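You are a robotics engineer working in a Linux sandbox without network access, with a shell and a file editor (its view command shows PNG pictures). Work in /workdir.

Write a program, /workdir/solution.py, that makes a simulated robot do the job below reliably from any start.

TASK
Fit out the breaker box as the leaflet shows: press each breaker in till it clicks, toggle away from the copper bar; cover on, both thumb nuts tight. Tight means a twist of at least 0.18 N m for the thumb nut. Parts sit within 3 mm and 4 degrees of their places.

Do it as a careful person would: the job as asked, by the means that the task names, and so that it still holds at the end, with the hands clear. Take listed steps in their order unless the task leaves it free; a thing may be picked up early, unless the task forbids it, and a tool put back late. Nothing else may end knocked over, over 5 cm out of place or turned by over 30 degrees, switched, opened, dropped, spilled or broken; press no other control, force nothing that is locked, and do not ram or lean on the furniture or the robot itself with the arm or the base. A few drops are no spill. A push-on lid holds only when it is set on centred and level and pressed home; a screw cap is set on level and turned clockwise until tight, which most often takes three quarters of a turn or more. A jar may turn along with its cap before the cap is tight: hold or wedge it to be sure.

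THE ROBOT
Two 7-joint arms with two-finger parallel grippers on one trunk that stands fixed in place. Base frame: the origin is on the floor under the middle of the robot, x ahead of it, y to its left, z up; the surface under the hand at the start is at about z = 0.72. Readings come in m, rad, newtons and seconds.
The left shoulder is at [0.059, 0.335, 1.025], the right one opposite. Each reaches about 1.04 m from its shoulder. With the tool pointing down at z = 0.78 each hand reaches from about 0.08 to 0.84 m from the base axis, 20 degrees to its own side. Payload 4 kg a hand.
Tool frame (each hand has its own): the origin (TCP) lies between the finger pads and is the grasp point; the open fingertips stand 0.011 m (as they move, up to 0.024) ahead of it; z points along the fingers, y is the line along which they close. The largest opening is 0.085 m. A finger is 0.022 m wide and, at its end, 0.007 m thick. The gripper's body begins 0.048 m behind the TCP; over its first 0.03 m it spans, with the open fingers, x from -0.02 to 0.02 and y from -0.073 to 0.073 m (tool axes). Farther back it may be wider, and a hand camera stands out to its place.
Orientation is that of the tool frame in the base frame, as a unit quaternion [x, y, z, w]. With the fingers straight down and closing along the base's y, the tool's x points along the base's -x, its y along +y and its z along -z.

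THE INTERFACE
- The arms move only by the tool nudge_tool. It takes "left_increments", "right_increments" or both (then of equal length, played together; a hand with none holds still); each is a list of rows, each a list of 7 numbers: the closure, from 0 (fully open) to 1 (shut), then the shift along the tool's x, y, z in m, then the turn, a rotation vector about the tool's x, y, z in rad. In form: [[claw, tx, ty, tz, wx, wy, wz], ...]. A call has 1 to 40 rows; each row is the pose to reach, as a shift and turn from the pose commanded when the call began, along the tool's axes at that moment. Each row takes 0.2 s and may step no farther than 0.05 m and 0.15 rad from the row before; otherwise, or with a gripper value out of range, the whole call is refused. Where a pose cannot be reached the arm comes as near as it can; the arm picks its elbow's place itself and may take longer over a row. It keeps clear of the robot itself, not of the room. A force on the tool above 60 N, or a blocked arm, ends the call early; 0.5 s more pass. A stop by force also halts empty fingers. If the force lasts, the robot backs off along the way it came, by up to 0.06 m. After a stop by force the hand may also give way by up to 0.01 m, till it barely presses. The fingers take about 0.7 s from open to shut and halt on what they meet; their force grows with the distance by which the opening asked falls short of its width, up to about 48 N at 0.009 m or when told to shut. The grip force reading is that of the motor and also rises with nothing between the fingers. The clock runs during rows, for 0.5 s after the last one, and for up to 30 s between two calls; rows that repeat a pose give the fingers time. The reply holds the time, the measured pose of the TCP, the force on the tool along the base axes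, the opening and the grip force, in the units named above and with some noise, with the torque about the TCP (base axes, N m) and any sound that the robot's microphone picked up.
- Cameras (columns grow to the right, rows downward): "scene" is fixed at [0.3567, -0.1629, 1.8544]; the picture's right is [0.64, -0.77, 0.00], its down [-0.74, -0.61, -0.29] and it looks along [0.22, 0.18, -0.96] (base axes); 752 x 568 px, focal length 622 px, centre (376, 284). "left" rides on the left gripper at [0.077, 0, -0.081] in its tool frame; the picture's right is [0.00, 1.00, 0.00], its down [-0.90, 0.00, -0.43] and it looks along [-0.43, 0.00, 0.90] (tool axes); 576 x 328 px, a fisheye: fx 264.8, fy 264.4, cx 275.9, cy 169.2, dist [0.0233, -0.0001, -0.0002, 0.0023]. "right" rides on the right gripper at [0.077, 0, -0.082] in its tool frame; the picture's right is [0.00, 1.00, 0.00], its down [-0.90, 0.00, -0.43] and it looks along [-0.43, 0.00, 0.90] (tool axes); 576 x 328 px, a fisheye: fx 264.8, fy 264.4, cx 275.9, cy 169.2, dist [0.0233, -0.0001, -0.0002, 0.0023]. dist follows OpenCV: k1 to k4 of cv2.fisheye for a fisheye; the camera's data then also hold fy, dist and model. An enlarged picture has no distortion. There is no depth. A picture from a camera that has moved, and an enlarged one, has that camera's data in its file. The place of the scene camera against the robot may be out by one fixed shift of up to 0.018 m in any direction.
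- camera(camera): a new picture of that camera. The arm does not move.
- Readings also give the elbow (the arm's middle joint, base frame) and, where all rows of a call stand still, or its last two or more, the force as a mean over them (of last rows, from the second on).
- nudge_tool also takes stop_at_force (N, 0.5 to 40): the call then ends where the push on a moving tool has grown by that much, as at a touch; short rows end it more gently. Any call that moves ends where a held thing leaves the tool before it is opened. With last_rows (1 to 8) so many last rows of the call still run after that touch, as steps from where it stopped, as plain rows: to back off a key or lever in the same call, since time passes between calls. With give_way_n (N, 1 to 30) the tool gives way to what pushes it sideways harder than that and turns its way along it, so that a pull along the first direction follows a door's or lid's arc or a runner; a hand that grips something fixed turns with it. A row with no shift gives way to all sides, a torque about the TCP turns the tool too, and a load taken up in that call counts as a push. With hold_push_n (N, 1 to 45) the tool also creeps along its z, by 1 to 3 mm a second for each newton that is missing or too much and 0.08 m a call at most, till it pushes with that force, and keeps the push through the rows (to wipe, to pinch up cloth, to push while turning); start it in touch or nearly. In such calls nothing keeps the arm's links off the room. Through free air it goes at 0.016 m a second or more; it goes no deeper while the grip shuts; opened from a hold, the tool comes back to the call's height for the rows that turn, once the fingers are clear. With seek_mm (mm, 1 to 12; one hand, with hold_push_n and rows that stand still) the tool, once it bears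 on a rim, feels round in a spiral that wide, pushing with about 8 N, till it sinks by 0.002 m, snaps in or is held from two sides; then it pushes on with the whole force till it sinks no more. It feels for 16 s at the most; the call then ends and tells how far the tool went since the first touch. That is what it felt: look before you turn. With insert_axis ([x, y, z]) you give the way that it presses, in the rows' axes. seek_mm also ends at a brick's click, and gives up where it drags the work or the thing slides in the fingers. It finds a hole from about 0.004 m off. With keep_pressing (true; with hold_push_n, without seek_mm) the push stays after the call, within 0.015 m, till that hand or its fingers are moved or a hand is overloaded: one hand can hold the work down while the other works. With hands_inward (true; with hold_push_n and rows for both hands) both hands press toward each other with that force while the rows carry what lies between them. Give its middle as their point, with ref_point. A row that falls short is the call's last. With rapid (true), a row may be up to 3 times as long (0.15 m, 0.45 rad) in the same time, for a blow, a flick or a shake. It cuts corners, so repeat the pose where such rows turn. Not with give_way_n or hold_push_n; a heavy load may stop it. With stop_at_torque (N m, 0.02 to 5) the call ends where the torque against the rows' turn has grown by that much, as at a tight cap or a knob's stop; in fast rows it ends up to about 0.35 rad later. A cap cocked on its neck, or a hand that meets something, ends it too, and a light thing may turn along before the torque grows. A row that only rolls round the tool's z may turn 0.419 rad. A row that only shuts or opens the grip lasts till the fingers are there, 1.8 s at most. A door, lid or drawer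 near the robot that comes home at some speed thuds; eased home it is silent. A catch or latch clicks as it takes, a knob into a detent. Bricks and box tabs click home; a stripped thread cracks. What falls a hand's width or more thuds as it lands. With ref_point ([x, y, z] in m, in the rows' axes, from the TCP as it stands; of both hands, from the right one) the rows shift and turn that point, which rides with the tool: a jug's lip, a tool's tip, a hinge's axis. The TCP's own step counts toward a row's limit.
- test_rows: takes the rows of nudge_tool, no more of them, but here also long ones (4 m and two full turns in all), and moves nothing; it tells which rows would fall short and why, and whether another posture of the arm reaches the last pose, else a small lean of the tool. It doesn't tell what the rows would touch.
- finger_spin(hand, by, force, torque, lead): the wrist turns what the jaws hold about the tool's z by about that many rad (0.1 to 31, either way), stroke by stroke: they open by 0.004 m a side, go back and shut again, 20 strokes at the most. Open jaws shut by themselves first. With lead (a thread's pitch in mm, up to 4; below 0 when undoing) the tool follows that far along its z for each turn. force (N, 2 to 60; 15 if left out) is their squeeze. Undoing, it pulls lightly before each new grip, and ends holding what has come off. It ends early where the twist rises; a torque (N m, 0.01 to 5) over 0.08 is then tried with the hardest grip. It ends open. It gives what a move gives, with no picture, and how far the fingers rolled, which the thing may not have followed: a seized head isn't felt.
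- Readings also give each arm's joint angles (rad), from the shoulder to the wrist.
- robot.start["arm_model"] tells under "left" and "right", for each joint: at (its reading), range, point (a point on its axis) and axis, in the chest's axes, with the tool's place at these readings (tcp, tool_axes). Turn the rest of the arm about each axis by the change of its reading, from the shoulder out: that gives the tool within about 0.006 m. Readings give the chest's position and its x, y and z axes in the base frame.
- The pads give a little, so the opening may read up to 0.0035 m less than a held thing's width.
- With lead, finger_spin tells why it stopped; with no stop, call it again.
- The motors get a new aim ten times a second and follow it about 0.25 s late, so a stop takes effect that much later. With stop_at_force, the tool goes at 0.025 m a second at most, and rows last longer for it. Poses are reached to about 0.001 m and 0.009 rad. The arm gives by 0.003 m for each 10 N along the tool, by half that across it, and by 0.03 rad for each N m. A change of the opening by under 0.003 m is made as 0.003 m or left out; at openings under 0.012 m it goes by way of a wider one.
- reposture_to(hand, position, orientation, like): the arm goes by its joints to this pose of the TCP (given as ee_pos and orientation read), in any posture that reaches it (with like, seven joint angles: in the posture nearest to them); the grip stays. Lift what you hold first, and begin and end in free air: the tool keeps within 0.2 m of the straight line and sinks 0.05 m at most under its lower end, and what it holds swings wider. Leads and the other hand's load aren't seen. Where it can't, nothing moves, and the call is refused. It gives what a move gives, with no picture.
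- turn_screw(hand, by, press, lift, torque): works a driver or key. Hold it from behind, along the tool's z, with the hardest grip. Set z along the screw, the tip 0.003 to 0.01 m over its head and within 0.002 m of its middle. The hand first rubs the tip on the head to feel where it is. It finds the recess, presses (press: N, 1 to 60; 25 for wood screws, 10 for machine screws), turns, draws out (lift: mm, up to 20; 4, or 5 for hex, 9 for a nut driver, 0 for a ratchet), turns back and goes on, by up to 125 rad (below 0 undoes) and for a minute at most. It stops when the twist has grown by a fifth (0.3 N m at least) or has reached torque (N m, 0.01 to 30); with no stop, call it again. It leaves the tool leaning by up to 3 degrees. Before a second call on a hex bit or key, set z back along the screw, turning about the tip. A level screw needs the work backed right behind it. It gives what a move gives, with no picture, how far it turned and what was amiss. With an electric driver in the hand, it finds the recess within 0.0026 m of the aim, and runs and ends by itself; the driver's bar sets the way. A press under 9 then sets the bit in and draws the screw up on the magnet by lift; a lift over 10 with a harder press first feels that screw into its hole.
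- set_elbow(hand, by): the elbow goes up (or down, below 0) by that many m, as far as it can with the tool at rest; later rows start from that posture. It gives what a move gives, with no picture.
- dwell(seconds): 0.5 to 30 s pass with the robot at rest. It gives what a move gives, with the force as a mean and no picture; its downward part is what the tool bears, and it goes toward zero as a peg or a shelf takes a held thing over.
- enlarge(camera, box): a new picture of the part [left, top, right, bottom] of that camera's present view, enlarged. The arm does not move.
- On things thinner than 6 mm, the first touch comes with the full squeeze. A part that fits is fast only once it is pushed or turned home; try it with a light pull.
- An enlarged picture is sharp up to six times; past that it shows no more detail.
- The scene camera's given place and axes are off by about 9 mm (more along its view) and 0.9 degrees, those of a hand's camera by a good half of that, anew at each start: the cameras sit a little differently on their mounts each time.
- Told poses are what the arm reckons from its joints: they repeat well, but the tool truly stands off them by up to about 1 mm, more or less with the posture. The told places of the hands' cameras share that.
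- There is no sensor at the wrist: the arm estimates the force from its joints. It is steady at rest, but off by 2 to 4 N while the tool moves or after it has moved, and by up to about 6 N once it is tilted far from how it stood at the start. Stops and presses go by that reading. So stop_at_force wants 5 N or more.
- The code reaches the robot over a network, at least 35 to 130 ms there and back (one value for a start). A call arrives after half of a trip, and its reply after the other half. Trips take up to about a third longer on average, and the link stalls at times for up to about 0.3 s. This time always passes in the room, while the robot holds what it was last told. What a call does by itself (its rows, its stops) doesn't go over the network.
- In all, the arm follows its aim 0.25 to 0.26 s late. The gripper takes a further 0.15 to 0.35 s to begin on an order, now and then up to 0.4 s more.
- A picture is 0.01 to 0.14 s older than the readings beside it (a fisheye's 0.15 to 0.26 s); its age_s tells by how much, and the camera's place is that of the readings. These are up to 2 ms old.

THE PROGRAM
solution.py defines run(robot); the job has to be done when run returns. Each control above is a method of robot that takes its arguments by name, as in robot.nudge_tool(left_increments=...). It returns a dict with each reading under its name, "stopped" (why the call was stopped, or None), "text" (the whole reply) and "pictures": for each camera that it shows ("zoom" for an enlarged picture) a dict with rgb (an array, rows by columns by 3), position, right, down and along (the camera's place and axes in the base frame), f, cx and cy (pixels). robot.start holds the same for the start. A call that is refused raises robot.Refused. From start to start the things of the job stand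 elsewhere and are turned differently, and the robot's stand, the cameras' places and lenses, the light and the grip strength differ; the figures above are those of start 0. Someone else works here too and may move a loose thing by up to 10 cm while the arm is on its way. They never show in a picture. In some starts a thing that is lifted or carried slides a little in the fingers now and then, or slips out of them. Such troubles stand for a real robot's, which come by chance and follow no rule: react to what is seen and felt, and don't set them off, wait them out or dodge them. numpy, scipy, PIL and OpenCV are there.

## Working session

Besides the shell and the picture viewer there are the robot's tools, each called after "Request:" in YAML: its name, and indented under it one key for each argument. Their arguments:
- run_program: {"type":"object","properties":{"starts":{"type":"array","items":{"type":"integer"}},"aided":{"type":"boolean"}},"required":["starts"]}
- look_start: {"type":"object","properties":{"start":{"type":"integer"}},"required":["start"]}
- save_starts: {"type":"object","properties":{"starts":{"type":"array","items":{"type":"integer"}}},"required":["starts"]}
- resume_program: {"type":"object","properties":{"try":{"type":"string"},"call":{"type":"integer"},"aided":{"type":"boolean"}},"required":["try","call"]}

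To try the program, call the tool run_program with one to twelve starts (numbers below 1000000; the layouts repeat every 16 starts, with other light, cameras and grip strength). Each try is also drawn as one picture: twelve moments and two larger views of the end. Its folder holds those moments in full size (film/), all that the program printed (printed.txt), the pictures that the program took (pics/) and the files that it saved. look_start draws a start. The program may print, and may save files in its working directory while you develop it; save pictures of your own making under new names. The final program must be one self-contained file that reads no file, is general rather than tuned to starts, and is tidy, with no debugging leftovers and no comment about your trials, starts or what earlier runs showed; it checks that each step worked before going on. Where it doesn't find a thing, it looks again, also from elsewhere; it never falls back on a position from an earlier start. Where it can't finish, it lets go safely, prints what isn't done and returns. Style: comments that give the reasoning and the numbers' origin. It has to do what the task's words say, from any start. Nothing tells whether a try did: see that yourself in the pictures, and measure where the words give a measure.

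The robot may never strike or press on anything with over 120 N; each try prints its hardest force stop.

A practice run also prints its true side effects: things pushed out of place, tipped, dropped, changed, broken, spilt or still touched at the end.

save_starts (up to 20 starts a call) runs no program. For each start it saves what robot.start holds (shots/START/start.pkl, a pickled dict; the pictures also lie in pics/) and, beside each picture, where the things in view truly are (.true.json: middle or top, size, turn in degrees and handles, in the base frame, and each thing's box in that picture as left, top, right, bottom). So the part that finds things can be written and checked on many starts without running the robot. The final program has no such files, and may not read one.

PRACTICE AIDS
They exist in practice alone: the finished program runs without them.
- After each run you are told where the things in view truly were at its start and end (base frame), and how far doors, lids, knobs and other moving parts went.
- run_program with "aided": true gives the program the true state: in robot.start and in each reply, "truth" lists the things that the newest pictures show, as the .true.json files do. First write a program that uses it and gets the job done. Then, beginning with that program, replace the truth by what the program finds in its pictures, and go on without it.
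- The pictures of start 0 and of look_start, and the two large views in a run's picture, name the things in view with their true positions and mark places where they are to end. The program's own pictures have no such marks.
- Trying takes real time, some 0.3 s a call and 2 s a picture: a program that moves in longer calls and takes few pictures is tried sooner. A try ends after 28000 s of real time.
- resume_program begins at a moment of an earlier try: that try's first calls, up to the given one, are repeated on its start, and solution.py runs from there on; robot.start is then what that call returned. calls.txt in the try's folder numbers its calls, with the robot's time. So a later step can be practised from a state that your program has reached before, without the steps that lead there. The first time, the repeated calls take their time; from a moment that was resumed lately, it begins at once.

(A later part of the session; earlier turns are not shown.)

```bash
cd /workdir && cat src/p5_bench.py
```

```text
# ---------------------------------------------------------------------------- the bench

# How far a thing may be off where it was last seen, and where it is taken to lie flat.
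SLIGHT = [3 * MM] * 3 + [4 * DEG] * 3
FLAT = [3 * MM, 3 * MM, 1 * MM, 0.05 * DEG, 0.05 * DEG, 3 * DEG]
ON_STUD = [1.5 * MM, 1.5 * MM, 4 * MM, 0.05 * DEG, 0.05 * DEG, 0.05 * DEG]
SHOVED = [15 * MM, 15 * MM, 0.02 * MM, 0.01 * DEG, 0.01 * DEG, 10 * DEG]
FINE = (5, 4, 3, 2, 1.5, 1, 1)


class Bench:
    """What is known of the things on the table, and the moves and looks that keep it true."""

    def __init__(self, robot):
        readings = {key: value for key, value in robot.start.items() if key != "pictures"}
        self.hands = [Hand(robot, name, readings) for name in ("left", "right")]
        self.table = 0.72                  # as told, till the box has been measured
        self.box = self.board = None
        self.fixed, self.loose = [], []
        self.fitted = 0                    # how many of the kit's parts have become one with the box
        self.overlooked = 0                # how many parts the last full search did not find
        self.doubt = 0                     # how often the latest trouble has come before
        self.chance = np.random.default_rng(0)

    def doubted(self, costs):
        """When a trouble repeats itself, chance gets a say, so that another way is tried."""
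        return costs + self.chance.uniform(0, 0.6 * self.doubt, np.shape(costs))

    def note(self, fitted):
        self.fitted, rest = fitted, KIT[len(ROW):fitted]
        self.box.shape = box_shape([kind.slots for kind in ROW[:fitted]], COVER_KIND in rest, (-1, 1)[:rest.count(NUT_KIND)])

    def things(self, but=None):
        return [thing for thing in self.fixed + self.loose if thing is not but]

    def screens(self, but=None):
        """The things that may hide another."""
        held = [hand.load for hand in self.hands if hand.load]
        return [thing for thing in self.things() + held if thing not in (but, self.board)]

    def terrain(self, but=None):
        return Terrain(self.things(but), self.table)

    # ------------------------------------------------------------------ moving

    @staticmethod
    def berth(hand):
        """Where a hand waits, out of the other's way."""
        return shift(0.41, 0.49 * hand.side, 1.02) @ turn(z=hand.side * np.pi / 2) @ FINGERS_DOWN

    def travel(self, hand, target):
        for other in self.hands:
            if other is not hand and gap(other.tool, self.berth(other))[0] > 0.03:
                self.move(other, self.berth(other))
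        self.move(hand, target)

    def move(self, hand, target):
        """Takes a hand over everything to a pose in free air."""
        joints = np.array(hand.read("joint angles"))
        if joints[1] < -0.2 or joints[5] < 0:          # shoulder or wrist bent the other way than planned
            self.unwind(hand)
        for attempt in range(3):
            way = self.way(hand, target)
            if way is not None:
                if way[0, 2, 3] > hand.commanded[2, 3] + 8 * MM:
                    hand.play([way[0]])    # a call of its own, so that the corner isn't cut
                reply = hand.play([*way[1:], target], settle=1, stride=0.035 if hand.load else 0.045)
                self.mind_load(hand, reply)
                if not reply["stopped"] and not hand.is_at(target):
                    hand.commanded = hand.tool
                    hand.play([target], settle=1)
                if hand.is_at(target):
                    return
            if attempt < 2:
                self.unwind(hand)
        raise Trouble(f"the {hand.name} hand does not get to {target[:3, 3].round(2)}")

    def way(self, hand, target):
        if hand.is_at(target, 15 * MM, 10 * DEG):
            return np.array([hand.commanded, target])
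        terrain, points = self.terrain(), hand_points(round(hand.read("grip_width") / MM), OPEN / MM)
        if hand.load:
            points = np.vstack([points, apply(hand.hold, hand.load.shape.skin)])
        ways = (lifted(way, terrain, points) for way in ways_to(hand, target))
        return next((way for way in ways if can_follow(hand, way)), None)

    def unwind(self, hand):
        """Takes a hand up, and the arm by its joints to an easy posture over the near side of the table.

        That is done in steps of 0.25 rad, as a wide swing of the tool may be refused.
        """
        hand.commanded = hand.tool
        hand.play([shift(z=max(self.table + 0.24 - hand.tool[2, 3], 0)) @ hand.tool])
        now = np.array(hand.read("joint angles"))
        easy = hand.kinematics.solve([pose((0.52, 0.3 * hand.side, 1.03), self.berth(hand)[:3, :3])])[0][0]
        postures = np.linspace(now, easy, int(np.abs(easy - now).max() / 0.25) + 2)[1:]
        for joints, tool in zip(postures, hand.kinematics.forward(postures)[0]):
            with suppress(Trouble):        # the next step may be granted all the same
                hand.call("reposture_to", hand=hand.name, like=joints.tolist(),
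                          position=np.maximum(tool[:3, 3], (-1, -1, self.table + 0.22)).tolist(),
                          orientation=Rotation.from_matrix(tool[:3, :3]).as_quat().tolist())
        hand.commanded = hand.tool
        self.mind_load(hand, hand.readings)

    def mind_load(self, hand, reply):
        """Keeps the held thing's pose up to date, and notices when the fingers have lost their grip."""
        thing = hand.load
        if thing:
            thing.pose = hand.tool @ hand.hold
            if ("left the tool" in (reply["stopped"] or "")
                    or hand.read("grip_width") < (hand.grasp.width - 6) * MM):
                if hand.set_opening(0) < 2 * MM:
                    hand.load = None
                raise Trouble(f"the {thing.kind.name} slipped in the {hand.name} hand", thing.middle)

    # ------------------------------------------------------------------ looking

    def look_at(self, point, distance, radius=1.0, hands=None, earlier=(), slant=0.0):
        """Takes a picture of a point from a pose that is easy to get to.

        The line of sight slants from the upright by about the given angle, and differs
        from those of the earlier views. The point lies 10 degrees over the camera's axis,
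        well clear of the fingers.
        """
        sight, terrain, options = np.array([0, -np.sin(10 * DEG), np.cos(10 * DEG)]), self.terrain(), []
        for hand in hands or [hand for hand in self.hands if not hand.load]:
            ahead = apply(hand.lens, distance * sight)
            tools = np.array([shift(*point) @ turn(z=yaw) @ FINGERS_DOWN @ turn(roll * DEG, pitch * DEG) @ shift(*-ahead)
                              for yaw in np.arange(12) * 30 * DEG
                              for roll, pitch in product((-25, -12, 0, 12, 25), (-15, 0, 15))])
            lines = (tools @ hand.lens)[:, :3, :3] @ sight
            costs = hand.kinematics.solve(tools)[1] + 4 * np.abs(np.arccos(-lines[:, 2].clip(-1, 1)) - slant)
            costs += [2 * length + 0.4 * angle for length, angle in (gap(hand.commanded, tool) for tool in tools)]
            for view in earlier:
                costs += 6 * ramp(lines @ unit(point - view.camera[:3, 3]), np.cos(35 * DEG), 1)
            costs[terrain.headroom(tools, hand_points(OPEN / MM))[-1] < 15 * MM] = np.inf
            costs = self.doubted(costs)
            options.append((costs.min(), hand, tools[costs.argmin()]))
        cost, hand, tool = min(options, key=lambda option: option[0])
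        if not np.isfinite(cost):
            return []
        hand.opening = OPEN
        self.travel(hand, tool)
        return [hand.look(point, radius)]

    def find_box(self):
        """Finds the box, and sets both cameras right by it."""
        for hand in self.hands:
            if hand.read("grip_width") < OPEN - 1 * MM:
                hand.set_opening(OPEN)
            views, trials = [hand.look()], []
            for x, y in product((-6 * MM, 0, 6 * MM), repeat=2):
                hand.mount = shift(x, y)
                trials.append((calibrate(hand, views, None, (6, 6, 4, 2, 1, 1), [1] * 6)[1], hand.mount))
            hand.mount = max(trials, key=lambda trial: trial[0])[1]
        views = [hand.first_view for hand in self.hands]
        for y in (None, 0.0, 0.25, -0.25, 0.45, -0.45):
            if y is not None:
                views = self.look_at(np.array([0.58, y, self.table]), 0.36)
            found = find(BOX_KIND, views, (0.6, 0), (0.3, 0.6), self.table + 12 * MM) if views else []
            if found:
                break
        else:
            raise Trouble("the box is nowhere to be seen")
        self.box = found[0]
        self.fixed = [self.box]
        self.box.pose[2, 3] = np.mean([self.tune_camera(hand) for hand in self.hands[::-1]])
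        self.table = self.box.pose[2, 3] - 12 * MM

    def tune_camera(self, hand):
        """Looks at the box with the hand turned three ways, for the camera's mount and colour cast.

        Gives the height of the box's base.
        """
        for _ in range(3):
            views = []
            for yaw in hand.side * np.array([0, 80, 150]) * DEG:
                # Drawn toward the hand's own side, the nearest of these poses that it reaches.
                centre = turn(z=yaw)[:3, 0] * -0.02 + self.box.middle * [1, 1, 0] + [0, 0, self.table + 0.24]
                tools = [shift(*centre + back * np.array([-1, 0.6 * hand.side, 0])) @ turn(z=yaw) @ FINGERS_DOWN
                         for back in np.arange(0, 0.16, 0.02)]
                reached = np.flatnonzero(np.isfinite(hand.kinematics.solve(tools)[1]))
                if len(reached):
                    self.travel(hand, tools[reached[0]])
                    views.append(hand.look())
            mount = hand.mount
            found = find(BOX_KIND, views[-1:], self.box.middle, (0.14, 0.14), self.box.pose[2, 3])
            start = levelled((found or [self.box])[0].pose)
            place, support = calibrate(hand, views, start, (6, 5, 3, 2, 1.5, 1.5, 1.5),
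                                       [0.01, 0.01, 0.01, 1e-5, 1e-5, 0.05])
            self.box.pose = place
            if min(fit(BOX, place, [view], FLAT, (1.5,))[1] for view in views) > 0.6:
                break
            hand.mount = mount             # the views disagree: the box may have been moved between them
        else:
            raise Trouble(f"the {hand.name} camera's pictures of the box don't agree")
        # The box's tabs are a neutral grey.
        tabs = apply(place, lattice((-142, -120, 120, 142), (-9, 9), (BOX_TOP,)))
        grey = np.median(np.vstack([view.sample(view.rgb, view.project(tabs))[view.shows(tabs)]
                                    for view in views]), axis=0)
        hand.balance = np.float32(grey.mean() / grey)
        return place[2, 3]

    def sweep(self, again=0):
        """Pictures of the whole board and the table round it; with again, from other sides."""
        frame, views = (self.board or self.box).pose, []
        for along in np.arange(0.45, -0.5, -0.13) * (1 if self.hands[1].tool[1, 3] > -0.3 else -1):
            for across in ((0.03,), (-0.12, 0.14), (0.14, -0.12))[min(again, 2)]:
                point = apply(frame, (along, across, 0))
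                hand = self.hands[int(point[1] < 0)]
                views += self.look_at(point, 0.33 - 0.03 * again, hands=[hand], slant=15 * DEG * (again > 1))
        return views

    def find_fixtures(self, views):
        """The leaflet, and the board in front of it.

        The board's edges, wood on wood, rate as little as 0.3, so it is only looked for
        close to where the box and the leaflet put it.
        """
        def best(shape, guess, steps):
            fits = (fit(shape, guess @ shift(x, y), views, [0.02, 0.02, 1e-4, 1e-4, 1e-4, 0.03],
                        (18, 10, 5, 3, 2), self.screens()) for x, y in product(steps * 0.03, repeat=2))
            return Thing(None, max(fits, key=lambda pair: pair[1] - 2 * gap(guess, pair[0])[0])[0], shape)

        leaflet = best(LEAFLET, self.box.pose @ shift(0.04, 0.214, -12 * MM), np.arange(-3, 4))
        self.board = best(BOARD, leaflet.pose @ shift(y=-0.169), np.arange(-1, 2))
        self.fixed += [self.board, leaflet, Thing(None, self.board.pose, WALL)]

    def missing(self, *kinds):
        """How many parts of these kinds, or of any, are still to go in and not known."""
        known = [thing.kind for thing in self.loose + [hand.load for hand in self.hands if hand.load]]
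        return sum(KIT[self.fitted:].count(kind) - known.count(kind) for kind in kinds or set(KIT))

    def look_round(self, point, distance, radius=1.0, count=2, earlier=()):
        """The earlier pictures, and more of a point from other sides."""
        views = list(earlier)
        for _ in range(count):
            views += self.look_at(point, distance, radius, earlier=views, slant=20 * DEG * bool(views))
        return views

    def take_stock(self, near=None):
        """Makes sure that every part is known: looks round a point, then into the box, then over all the table."""
        if near is not None:
            point = np.r_[near[:2], self.table + 0.02]
            views = self.look_round(point, 0.3)
            self.update(views)
            for point, count in ((point, 1), (self.box.middle, 3)):
                if self.missing() > self.overlooked:
                    views = self.look_round(point, 0.27, count=count, earlier=views)
                    self.update(views, fallen=True)
        for again in range(3):
            if self.missing() <= self.overlooked:
                return
            views = self.sweep(again)
            if self.board is None:
                self.find_fixtures(views)
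            self.update(views, fallen=again == 2)
        self.overlooked = self.missing()

    def update(self, views, fallen=False):
        """Checks the known things against the views, and looks in them for those missing.

        With fallen, those are also looked for aslant, on other parts, on the box and in it.
        """
        if not views:
            return
        self.check_box(views)
        for thing in list(self.loose):
            if self.in_sight(thing, views) and not self.confirm(thing, views):
                self.loose.remove(thing)
        eyes, top = np.array([view.camera[:2, 3] for view in views]), apply(self.board.pose, TABLE_TOP)[:, :2]
        low, high = np.clip([eyes.min(axis=0) - 0.3, eyes.max(axis=0) + 0.3], top.min(axis=0), top.max(axis=0))
        for kind in dict.fromkeys(KIT):
            for search in self.searches(kind, views, (low + high) / 2, (high - low) / 2)[:None if fallen else 1]:
                for thing in search() if self.missing(kind) else ():
                    if self.missing(kind):
                        self.admit(thing, views)

    def searches(self, kind, views, centre, extent):
        """Ways to look for a kind of part: at rest on the table or the board, then wherever it may have fallen."""
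        def at(height, ways):
            places = guesses(kind, views, centre, extent, self.table + height * MM, self.screens(), ways)
            return sift(kind, places, views, self.screens(), self.missing(kind), kind.tries * (1 + 2 * (ways is kind.leans)))

        def anyhow():
            known = [thing.pose for thing in self.loose if thing.kind is kind]
            known += [self.box.pose @ seat for other, seat in zip(KIT[:self.fitted], SEATS) if other is kind]
            places = tumbled_guesses(kind, views, centre, extent, self.table, self.things(), self.screens(), known)
            return sift(kind, places, views, self.screens(), self.missing(kind), 150, 14)

        if kind is COVER_KIND:             # too flat to lie any way; it may lie on the box or lean on it
            return [partial(at, *search) for search in ((20, kind.rests), (90, kind.rests), (12, kind.leans), (70, kind.leans))]
        return [partial(at, 7, kind.rests), anyhow]

    def admit(self, thing, views):
        """Adds a thing to the known ones, if two pictures bear it out.

        What a single one shows may be something else, farther along its line of sight.
        """
        views = best_views(views, thing, self.screens())
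        self.loose.append(thing)
        if len(views) < 2:
            views += self.look_round(thing.middle, 0.27, thing.shape.radius + 60 * MM)
        if len(views) < 2 or not self.confirm(thing, views):
            self.loose.remove(thing)

    def in_sight(self, thing, views):
        corners = apply(thing.pose, thing.shape.corners)
        return any(view.shows(corners, self.screens(thing)).mean() > 0.7 for view in views)

    def confirm(self, thing, views):
        """Fits a thing anew, if it is still about where it was."""
        kind, others = thing.kind, self.screens(thing)
        views = best_views(views, thing, others)
        if not views:
            return False
        value, place = merit(kind, thing.pose, views, SLIGHT, FINE, others)
        # A nut looks much the same in many poses, so it is always held against the others.
        if value < 0.8 or kind is NUT_KIND:
            low = apply(thing.pose, thing.shape.corners)[:, 2].min()
            rivals = find(kind, views, thing.middle, [thing.shape.radius + 20 * MM] * 2, low, others)
            for rival_value, rival in ([merit(kind, thing.pose, views, ROUGH, (9, 6, 4, 2.5, 1.5, 1), others)]
                                       + [merit(kind, rival.pose, views, SLIGHT, FINE, others) for rival in rivals]):
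                if rival_value > value + 0.04:
                    value, place = rival_value, rival
        if value < SURE:
            return False
        if kind is NUT_KIND:
            place = right_way_up(place, views[0])
            value = merit(kind, place, views, SLIGHT, (1,), others)[0]
        # One view tells little of height and tilt. So what may lie flat on the table or on
        # the board is taken to do so, unless that fits worse.
        for rest in kind.rests:
            level = turn(*swing(place[:3, :3] @ rest[2, :3], (0, 0, 1)))
            if gap(level, np.eye(4))[1] < 8 * DEG:
                flat = moved(place, to_vector(level), thing.shape.middle)
                low = apply(flat, thing.shape.corners)[:, 2].min()
                floor = min((self.table, self.table + 12 * MM), key=lambda z: abs(z - low))
                flat = shift(z=(floor - low) * (abs(floor - low) < 4.5 * MM)) @ flat
                flat_value, flat = merit(kind, flat, views, FLAT, (3, 2, 1.5, 1), others)
                place = flat if flat_value > value - 0.04 else place
        thing.pose = place
        return True

    def check_box(self, views):
        """Fits the box anew where the views show enough of it. Tells whether its place is still known."""
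        def shown(view, place):
            return len(view.visible_edges(box.shape, place, others))

        box, others = self.box, self.screens(self.box)
        views = sorted(views, key=lambda view: -shown(view, box.pose))[:3]
        if not views or shown(views[0], box.pose) < 60:
            return True
        place, support = fit(box.shape, box.pose, views, SHOVED, (4, 3, 2, 1.5, 1), others)
        if support < 0.55:                 # it has been shoved, by up to 10 cm and 30 degrees
            for x, y, yaw in sorted(product(range(-5, 6), range(-5, 6), range(-3, 4)), key=np.linalg.norm):
                guess = box.pose @ shift(x * 0.02, y * 0.02) @ turn(z=yaw * 10 * DEG)
                place, support = fit(box.shape, guess, views, SHOVED, (16, 10, 6, 3, 2, 1.5), others)
                if support > 0.7 and shown(views[0], place) >= 60:
                    break
            else:
                return False
        # The rim's two edges lie 2.7 mm apart, and a fit may take the one for the other.
        for x, y in ((2.7, 0), (-2.7, 0), (0, 2.7), (0, -2.7)):
            other = fit(box.shape, place @ shift(x * MM, y * MM), views, SHOVED, (1.5, 1, 1), others)
            place, support = max((place, support), other, key=lambda pair: pair[1])
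        box.pose = levelled(place)
        return True
```

```bash
cd /workdir && sed -n 1,290p src/p6_job.py
```

```text
# ---------------------------------------------------------------------------- handling

class Handler(Bench):
    """Picks things up, turns them round by way of the table, and sets them down."""

    def __init__(self, robot):
        super().__init__(robot)
        self.failed = {}                   # grasps that went wrong, by thing

    def free_spots(self, kind):
        """Spots on the bare table in front of the board, the nearest to the robot's middle first."""
        terrain = self.terrain()
        along, across = kind.shape.radius + 10 * MM, min(kind.shape.radius + 10 * MM, 85 * MM)
        around = block(np.linspace(-along, along, 25), np.linspace(-across, across, 15), (0,))
        frames = [self.board.pose @ shift(x, -0.255) for x in np.arange(-7, 8) * 0.06]
        return sorted((frame[:3, 3] for frame in frames
                       if terrain.heights[terrain.cells(apply(frame, around))].max() < self.table + 1 * MM),
                      key=lambda spot: abs(spot[1]))[:6:2]

    def resting_places(self, kind):
        """Poses at those spots: upright, or on one of its other faces, from which it can be stood up."""
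        yaws = heading(self.board.pose) + np.arange(0, 360, 180 if kind is COVER_KIND else 45) * DEG
        rests = kind.rests[:3] if kind is NUT_KIND else kind.rests
        return np.array([shift(spot[0], spot[1], self.table) @ turn(z=yaw)
                         @ shift(*-apply(rest, kind.shape.middle)[:2]) @ rest
                         for spot, rest, yaw in product(self.free_spots(kind), rests, yaws)]).reshape(-1, 4, 4)

    def fetch(self, kind, seat, lift):
        """Gets a part into a hand, held as it goes in, and that high over its seat in the box."""
        for _ in range(12):
            goal = self.box.pose @ seat
            plan = Plan(self.hands, self.terrain(), kind, goal, self.resting_places(kind))
            hand = self.pick_best(plan, kind)
            for _ in range(4):
                if hand is None or not self.held_right(hand, goal):
                    break
                self.travel(hand, shift(z=lift) @ goal @ inverse(hand.hold))
                self.aim(hand)
                before, goal = goal, self.box.pose @ seat
                if self.held_right(hand, goal) and gap(before, goal)[0] < 8 * MM:
                    return hand
            if hand:
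                self.set_aside(hand, plan.places[1:], plan.value[1:])
        raise Trouble(f"the {kind.name} would not be held the right way")

    def pick_best(self, plan, kind):
        """Picks up the part of a kind that is easiest to get to the plan's goal. Gives the hand."""
        # A grasp that leads nowhere is the last resort: the part is then put down as it hangs.
        options, onward = [], np.minimum(plan.onward, 25)
        for thing in self.loose:
            if thing.kind is kind:
                costs = self.doubted(self.pick_costs(plan, thing, onward))
                for hand, grasp in self.failed.get(thing, []):
                    costs[self.hands.index(hand), plan.grasps.index(grasp)] += 3
                h, g = np.unravel_index(costs.argmin(), costs.shape)
                # One that has fallen on the box or into it is in the way there, and goes first.
                astray = np.all(np.abs(apply(inverse(self.box.pose), thing.middle)[:2]) < BOX.bounds[1, :2])
                options.append((costs.min() - 30 * astray, self.hands[h], thing, plan.grasps[g]))
        if not options:
            self.overlooked = 0
            raise Trouble(f"no {kind.name} is to be seen")
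        cost, hand, thing, grasp = min(options, key=lambda option: option[0])
        if np.isfinite(cost):
            return hand if self.pick(hand, thing, grasp) else None
        if not self.drag_clear(plan, thing):
            self.make_room(thing)

    def pick_costs(self, plan, thing, onward):
        """What each hand and grasp costs. Of the poses that look alike, the thing is given the best."""
        place, yaws = thing.pose, [0]
        if thing.kind is COVER_KIND:
            yaws = [np.pi * (place[:3, 0] @ self.box.pose[:3, 0] < 0)]
        if thing.kind is NUT_KIND:         # at its resting places, its x points up
            on_face = abs(place[2, 2]) > 0.98
            yaws = np.arange(12) * 30 * DEG if on_face else [np.arctan2(place[2, 1], place[2, 0])]
        places = np.array([place @ turn(z=yaw) for yaw in yaws])
        costs = plan.costs(self.terrain(thing), places) + onward[:, :, None]
        best = costs.min(axis=(0, 1)).argmin()
        thing.pose = places[best]
        return costs[:, :, best]

    def drag_ways(self, plan, thing, terrain):
        """Ways to slide a thing to where it can be taken, as lists of shifts, the best first."""
        rays, ways = [turn(z=heading(self.box.pose) + angle)[:3, 0] for angle in np.arange(12) * 30 * DEG], []
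        for ray, length in product(rays, (0.03, 0.06, 0.1, 0.15, 0.21)):
            # It may first have to come 2 cm off a wall.
            bent = [np.linspace(0, length, 7)[:, None] * ray + bend for bend in (0, *0.02 * np.array(rays[::3]))]
            rooms = [terrain.headroom([shift(*step) @ thing.pose for step in way], thing.shape.skin) for way in bent]
            crowding = [np.mean(room < -2 * MM) if room[0].min() > -2 * MM else np.inf for room in rooms]
            if np.isfinite(min(crowding)):
                ways.append((10 * min(crowding) + 10 * length, bent[np.argmin(crowding)]))
        rated = []
        for cost, way in ways:             # it swivels under the fingers by up to 40 degrees
            ends = np.array([moved(thing.pose, np.r_[way[-1], 0, 0, yaw * DEG], thing.shape.middle) for yaw in (0, 30, -30)])
            costs = (plan.costs(terrain, ends) + plan.onward[:, :, None]).min(axis=(0, 1))
            if np.isfinite(costs[0]):
                rated.append((self.doubted(cost + np.minimum(costs, 25).mean()), way))
        return [way for _, way in sorted(rated, key=lambda pair: pair[0])]

    def drag_clear(self, plan, thing):
        """Slides a thing out of a corner that the open fingers don't get into. Tells whether there is a way.

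        The shut fingers press on its top, and may lean any way for that.
        """
        terrain, own = self.terrain(thing), Terrain([thing], self.table)
        centre = apply(thing.pose, thing.shape.skin).mean(axis=0)
        top, tools = np.r_[centre[:2], own.heights[own.cells(centre)]], []
        for lean, toward, yaw in product((10, 25, 40), *[np.arange(12) * 30 * DEG] * 2):
            tool = turn(z=toward) @ turn(y=lean * DEG) @ turn(z=yaw) @ FINGERS_DOWN
            tips = apply(tool, gripper_shape(0).corners)
            tools.append(shift(*top - tips[tips[:, 2] < tips[:, 2].min() + 1 * MM].mean(axis=0)) @ tool)
        for way in self.drag_ways(plan, thing, terrain)[:8] if top[2] > centre[2] else ():
            costs = self.doubted(np.max([grasp_costs(self.hands, terrain, shift(*step) @ tools, hand_points(0))
                                         for step in (np.zeros(3), *way[::2])], axis=0))
            if np.isfinite(costs.min()):
                h, k = np.unravel_index(costs.argmin(), costs.shape)
                if self.come_over(self.hands[h], thing, tools[k], 0):
                    self.drag(self.hands[h], thing, tools[k], way)
                return True
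        return False

    def drag(self, hand, thing, tool, way):
        """The pads cling better than the board: under 9 N from above, a breaker slides with 2."""
        hand.play([shift(z=15 * MM) @ tool @ ENTRY, shift(z=15 * MM) @ tool], stride=0.015)
        hand.feel(shift(z=-6 * MM) @ tool, 6, 9 * MM)
        if hand.is_at(tool, 5 * MM):
            press = dict(hold_push_n=9, insert_axis=(-tool[2, :3]).tolist())
            hand.play([hand.commanded], settle=5, **press)
            hand.play([shift(*step) @ hand.commanded for step in way], stride=0.008, **press)
        hand.commanded = hand.tool
        hand.play([hand.commanded @ ENTRY, HOVER @ hand.commanded @ ENTRY], stride=0.02)
        self.loose.remove(thing)
        self.take_stock(thing.middle + (hand.tool - HOVER @ tool @ ENTRY)[:3, 3])

    def make_room(self, blocked):
        """Sets aside the nearest neighbour that can be taken."""
        for thing in sorted(self.loose, key=lambda thing: np.linalg.norm(thing.middle - blocked.middle)):
            if thing is not blocked and np.linalg.norm(thing.middle - blocked.middle) < thing.shape.radius + 0.1:
                places = self.resting_places(thing.kind)
                plan = Plan(self.hands, self.terrain(), thing.kind, self.box.pose, places)
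                costs = self.pick_costs(plan, thing, plan.costs(self.terrain(), places).min(axis=2, initial=np.inf))
                if np.isfinite(costs.min()):
                    h, g = np.unravel_index(costs.argmin(), costs.shape)
                    if self.pick(self.hands[h], thing, plan.grasps[g]):
                        self.set_aside(self.hands[h], places, 0)
                    return
        self.loose.remove(blocked)         # it may not be what it seemed, and is looked for anew
        raise Trouble(f"no hand gets at the {blocked.kind.name}", blocked.middle)

    def come_over(self, hand, thing, tool, opening):
        """Brings a hand over a pose at a thing. Tells whether a last look shows that where the plan had it."""
        planned, hand.opening = thing.pose, opening
        self.travel(hand, HOVER @ tool @ ENTRY)
        if not self.confirm(thing, [hand.look(thing.middle, thing.shape.radius + 25 * MM)]):
            # It may just show badly from there.
            if not self.confirm(thing, self.look_round(thing.middle, 0.25, thing.shape.radius + 40 * MM)):
                self.loose.remove(thing)
                self.take_stock(thing.middle)
                return False
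            hand.opening = opening
            self.travel(hand, HOVER @ tool @ ENTRY)
        hand.commanded = hand.tool
        if thing.kind is NUT_KIND:         # any turn about its axis looks the same
            thing.pose = thing.pose @ turn(z=heading(inverse(thing.pose) @ planned))
        return np.all(np.less(gap(planned, thing.pose), (5 * MM, 6 * DEG)))

    def pick(self, hand, thing, grasp):
        """Takes a thing up, unless it turns out to lie elsewhere."""
        if self.grip(hand, thing, grasp):
            self.lift(hand, 35 * MM)
            self.check_hold(hand)
        return hand.load is thing

    def grip(self, hand, thing, grasp):
        """Shuts the fingers on a thing, unless it turns out to lie elsewhere."""
        failed = self.failed.setdefault(thing, [])
        failed.append((hand, grasp))       # till it has worked
        if not self.come_over(hand, thing, thing.pose @ grasp.tool, OPEN):
            failed.pop()
            return False
        tool, hand.opening = thing.pose @ grasp.tool, grasp.opening * MM
        hand.play([shift(z=30 * MM) @ tool @ ENTRY], settle=3)
        if not hand.feel(tool @ ENTRY, 8)["stopped"]:
            hand.commanded = hand.tool     # so that what the arm has missed by so far is made up
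            hand.feel(tool, 8)
        if not hand.is_at(tool):
            hand.play([tool @ ENTRY])
            raise Trouble(f"the fingers met something on their way to the {thing.kind.name}", thing.middle)
        width = hand.set_opening(0)
        if abs(width - grasp.width * MM) > 4 * MM:
            hand.set_opening(grasp.opening * MM)
            hand.play([tool @ ENTRY])
            raise Trouble(f"the grip on the {thing.kind.name} is {width / MM:.0f} mm wide", thing.middle)
        del self.failed[thing]
        self.loose.remove(thing)
        hand.load, hand.hold, hand.grasp = thing, inverse(grasp.tool), grasp
        return True

    def grasp_in_box(self, kind, place):
        """The handiest hand and grasp for a part that is in its place, where the fingers have room."""
        grasps = [grasp for grasp in GRASPS[kind] if grasp.final]
        tools = np.array([place @ grasp.tool for grasp in grasps])
        costs = self.doubted(grasp_costs(self.hands, None, tools, None, free=True)
                             + [[np.dot((2, 0.2), gap(hand.tool, tool)) for tool in tools] for hand in self.hands])
        h, g = np.unravel_index(costs.argmin(), costs.shape)
        return self.hands[h], grasps[g]

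    def lift(self, hand, height):
        """Goes straight up. What turns out to be caught is let go rather than torn at."""
        target = shift(z=height) @ hand.commanded
        self.mind_load(hand, hand.play([target], settle=1, stop_at_force=20))
        if hand.load and hand.tool[2, 3] < target[2, 3] - 8 * MM:
            thing = hand.load
            self.let_go(hand)
            raise Trouble(f"the {thing.kind.name} is caught on something", thing.middle)

    def check_hold(self, hand, view=None):
        """Measures how the held thing sits in the fingers; it may have slid or swung between the pads.

        Tells whether the picture showed that.
        """
        thing = hand.load
        view = view or hand.look(apply(hand.tool @ hand.hold, thing.shape.middle), thing.shape.radius + 20 * MM)
        leeway = [4 * MM, 0.3 * MM, 4 * MM, (3 if thing.kind is COVER_KIND else 0.4) * DEG, 8 * DEG, 0.4 * DEG]
        pads, others = shift(z=fingertip(hand.grasp.width * MM) - 8 * MM), self.screens(thing)
        due = len(view.visible_edges(thing.shape, view.tool @ inverse(hand.grasp.tool), others))
        best, hold = 0.45, None            # a white breaker that mirrors the wood rates only 0.55
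        for slide in sorted(product((0, -11, 11, -24, 24, -42, 42), (0, -6, 6, -12, 12), (0, 6, -6, 12)),
                            key=np.linalg.norm):
            angle, x, z = slide
            guess = view.tool @ pads @ shift(x * MM, 0, z * MM) @ turn(y=angle * DEG) @ inverse(pads) @ hand.hold
            place, support = fit(thing.shape, guess, [view], leeway, (4, 3, 2, 1, 0.7, 0.7), others, view.tool[:3, :3])
            # A pose that shows few edges is easily borne out, and the longer a slide, the rarer.
            support *= min(len(view.visible_edges(thing.shape, place, others)) / max(due, 1), 1) ** 0.5
            support -= 0.003 * np.linalg.norm(slide)
            if support > best:
                best, hold = support, inverse(view.tool) @ place
            if best > (0.8 if any(slide) else 0.7):
                break
        if hold is not None:
            hand.hold, thing.pose = hold, view.tool @ hold
        return hold is not None

    def held_right(self, hand, goal):
        """Whether the hand holds its load as it has to go in, and reaches the goal with it."""
        slide = to_vector(hand.hold @ hand.grasp.tool)
        # The pads take 21 mm of a cover's handle, 13 of a breaker's nose and 9 of a nut.
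        sideways, down, lean = {COVER_KIND: (12, 10, 10), NUT_KIND: (2, 3.5, 4)}.get(hand.load.kind, (2.5, 6, 4))
        tool = goal @ inverse(hand.hold)
        return (hand.grasp.final and abs(slide[0]) < sideways * MM and slide[2] < down * MM and abs(slide[4]) < lean * DEG
                and np.isfinite(hand.kinematics.solve([tool, HOVER @ tool], any_roll=True)[1]).all())

    def set_aside(self, hand, places, values):
        """Sets the held thing down at the best of the places, and lets go."""
        thing, terrain, grasp = hand.load, self.terrain(), hand.grasp
        values = self.doubted(values + np.zeros(len(places)))
        for _ in range(4):
            hold = hand.hold
            costs = values + grasp_costs([hand], terrain, places @ inverse(hold), hand_points(grasp.width, grasp.opening))[0]
            if not np.isfinite(costs.min(initial=np.inf)):
                return self.put_down(hand)
            place = places[costs.argmin()]
            self.travel(hand, shift(z=25 * MM) @ place @ inverse(hold))
            self.check_hold(hand)
            if gap(hold, hand.hold)[1] < 3 * DEG:
                break
        hand.commanded = hand.tool
        height = self.lower(hand, shift(z=-1.5 * MM) @ place)
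        self.let_go(hand)
        thing.pose = place
        self.loose.append(thing)
        if height > 10 * MM:
            raise Trouble(f"the {thing.kind.name} touched down too early", thing.middle)

    def put_down(self, hand):
        """Lowers whatever the fingers hold onto the table just as it hangs, and looks how it has come to lie.

        It is turned about the upright by chance, so that other grasps come within reach.
        """
        thing, tilt = hand.load, pose(rotation=hand.tool[:3, :3])
        tools = [shift(spot[0], spot[1], self.table + 0.13) @ turn(z=yaw * 45 * DEG) @ tilt
                 for spot, yaw in product(self.free_spots(thing.kind), self.chance.permutation(8))]
        reached = [tool for tool in tools if np.isfinite(hand.kinematics.solve([tool, shift(z=-0.1) @ tool])[1]).all()]
        if reached:
            self.travel(hand, reached[0])
        room = self.terrain().headroom([hand.commanded], hand_points(hand.grasp.width, hand.grasp.opening))[0, 0]
        hand.feel(shift(z=2 * MM - room) @ hand.commanded, 6)
        where = hand.tool[:3, 3]
```

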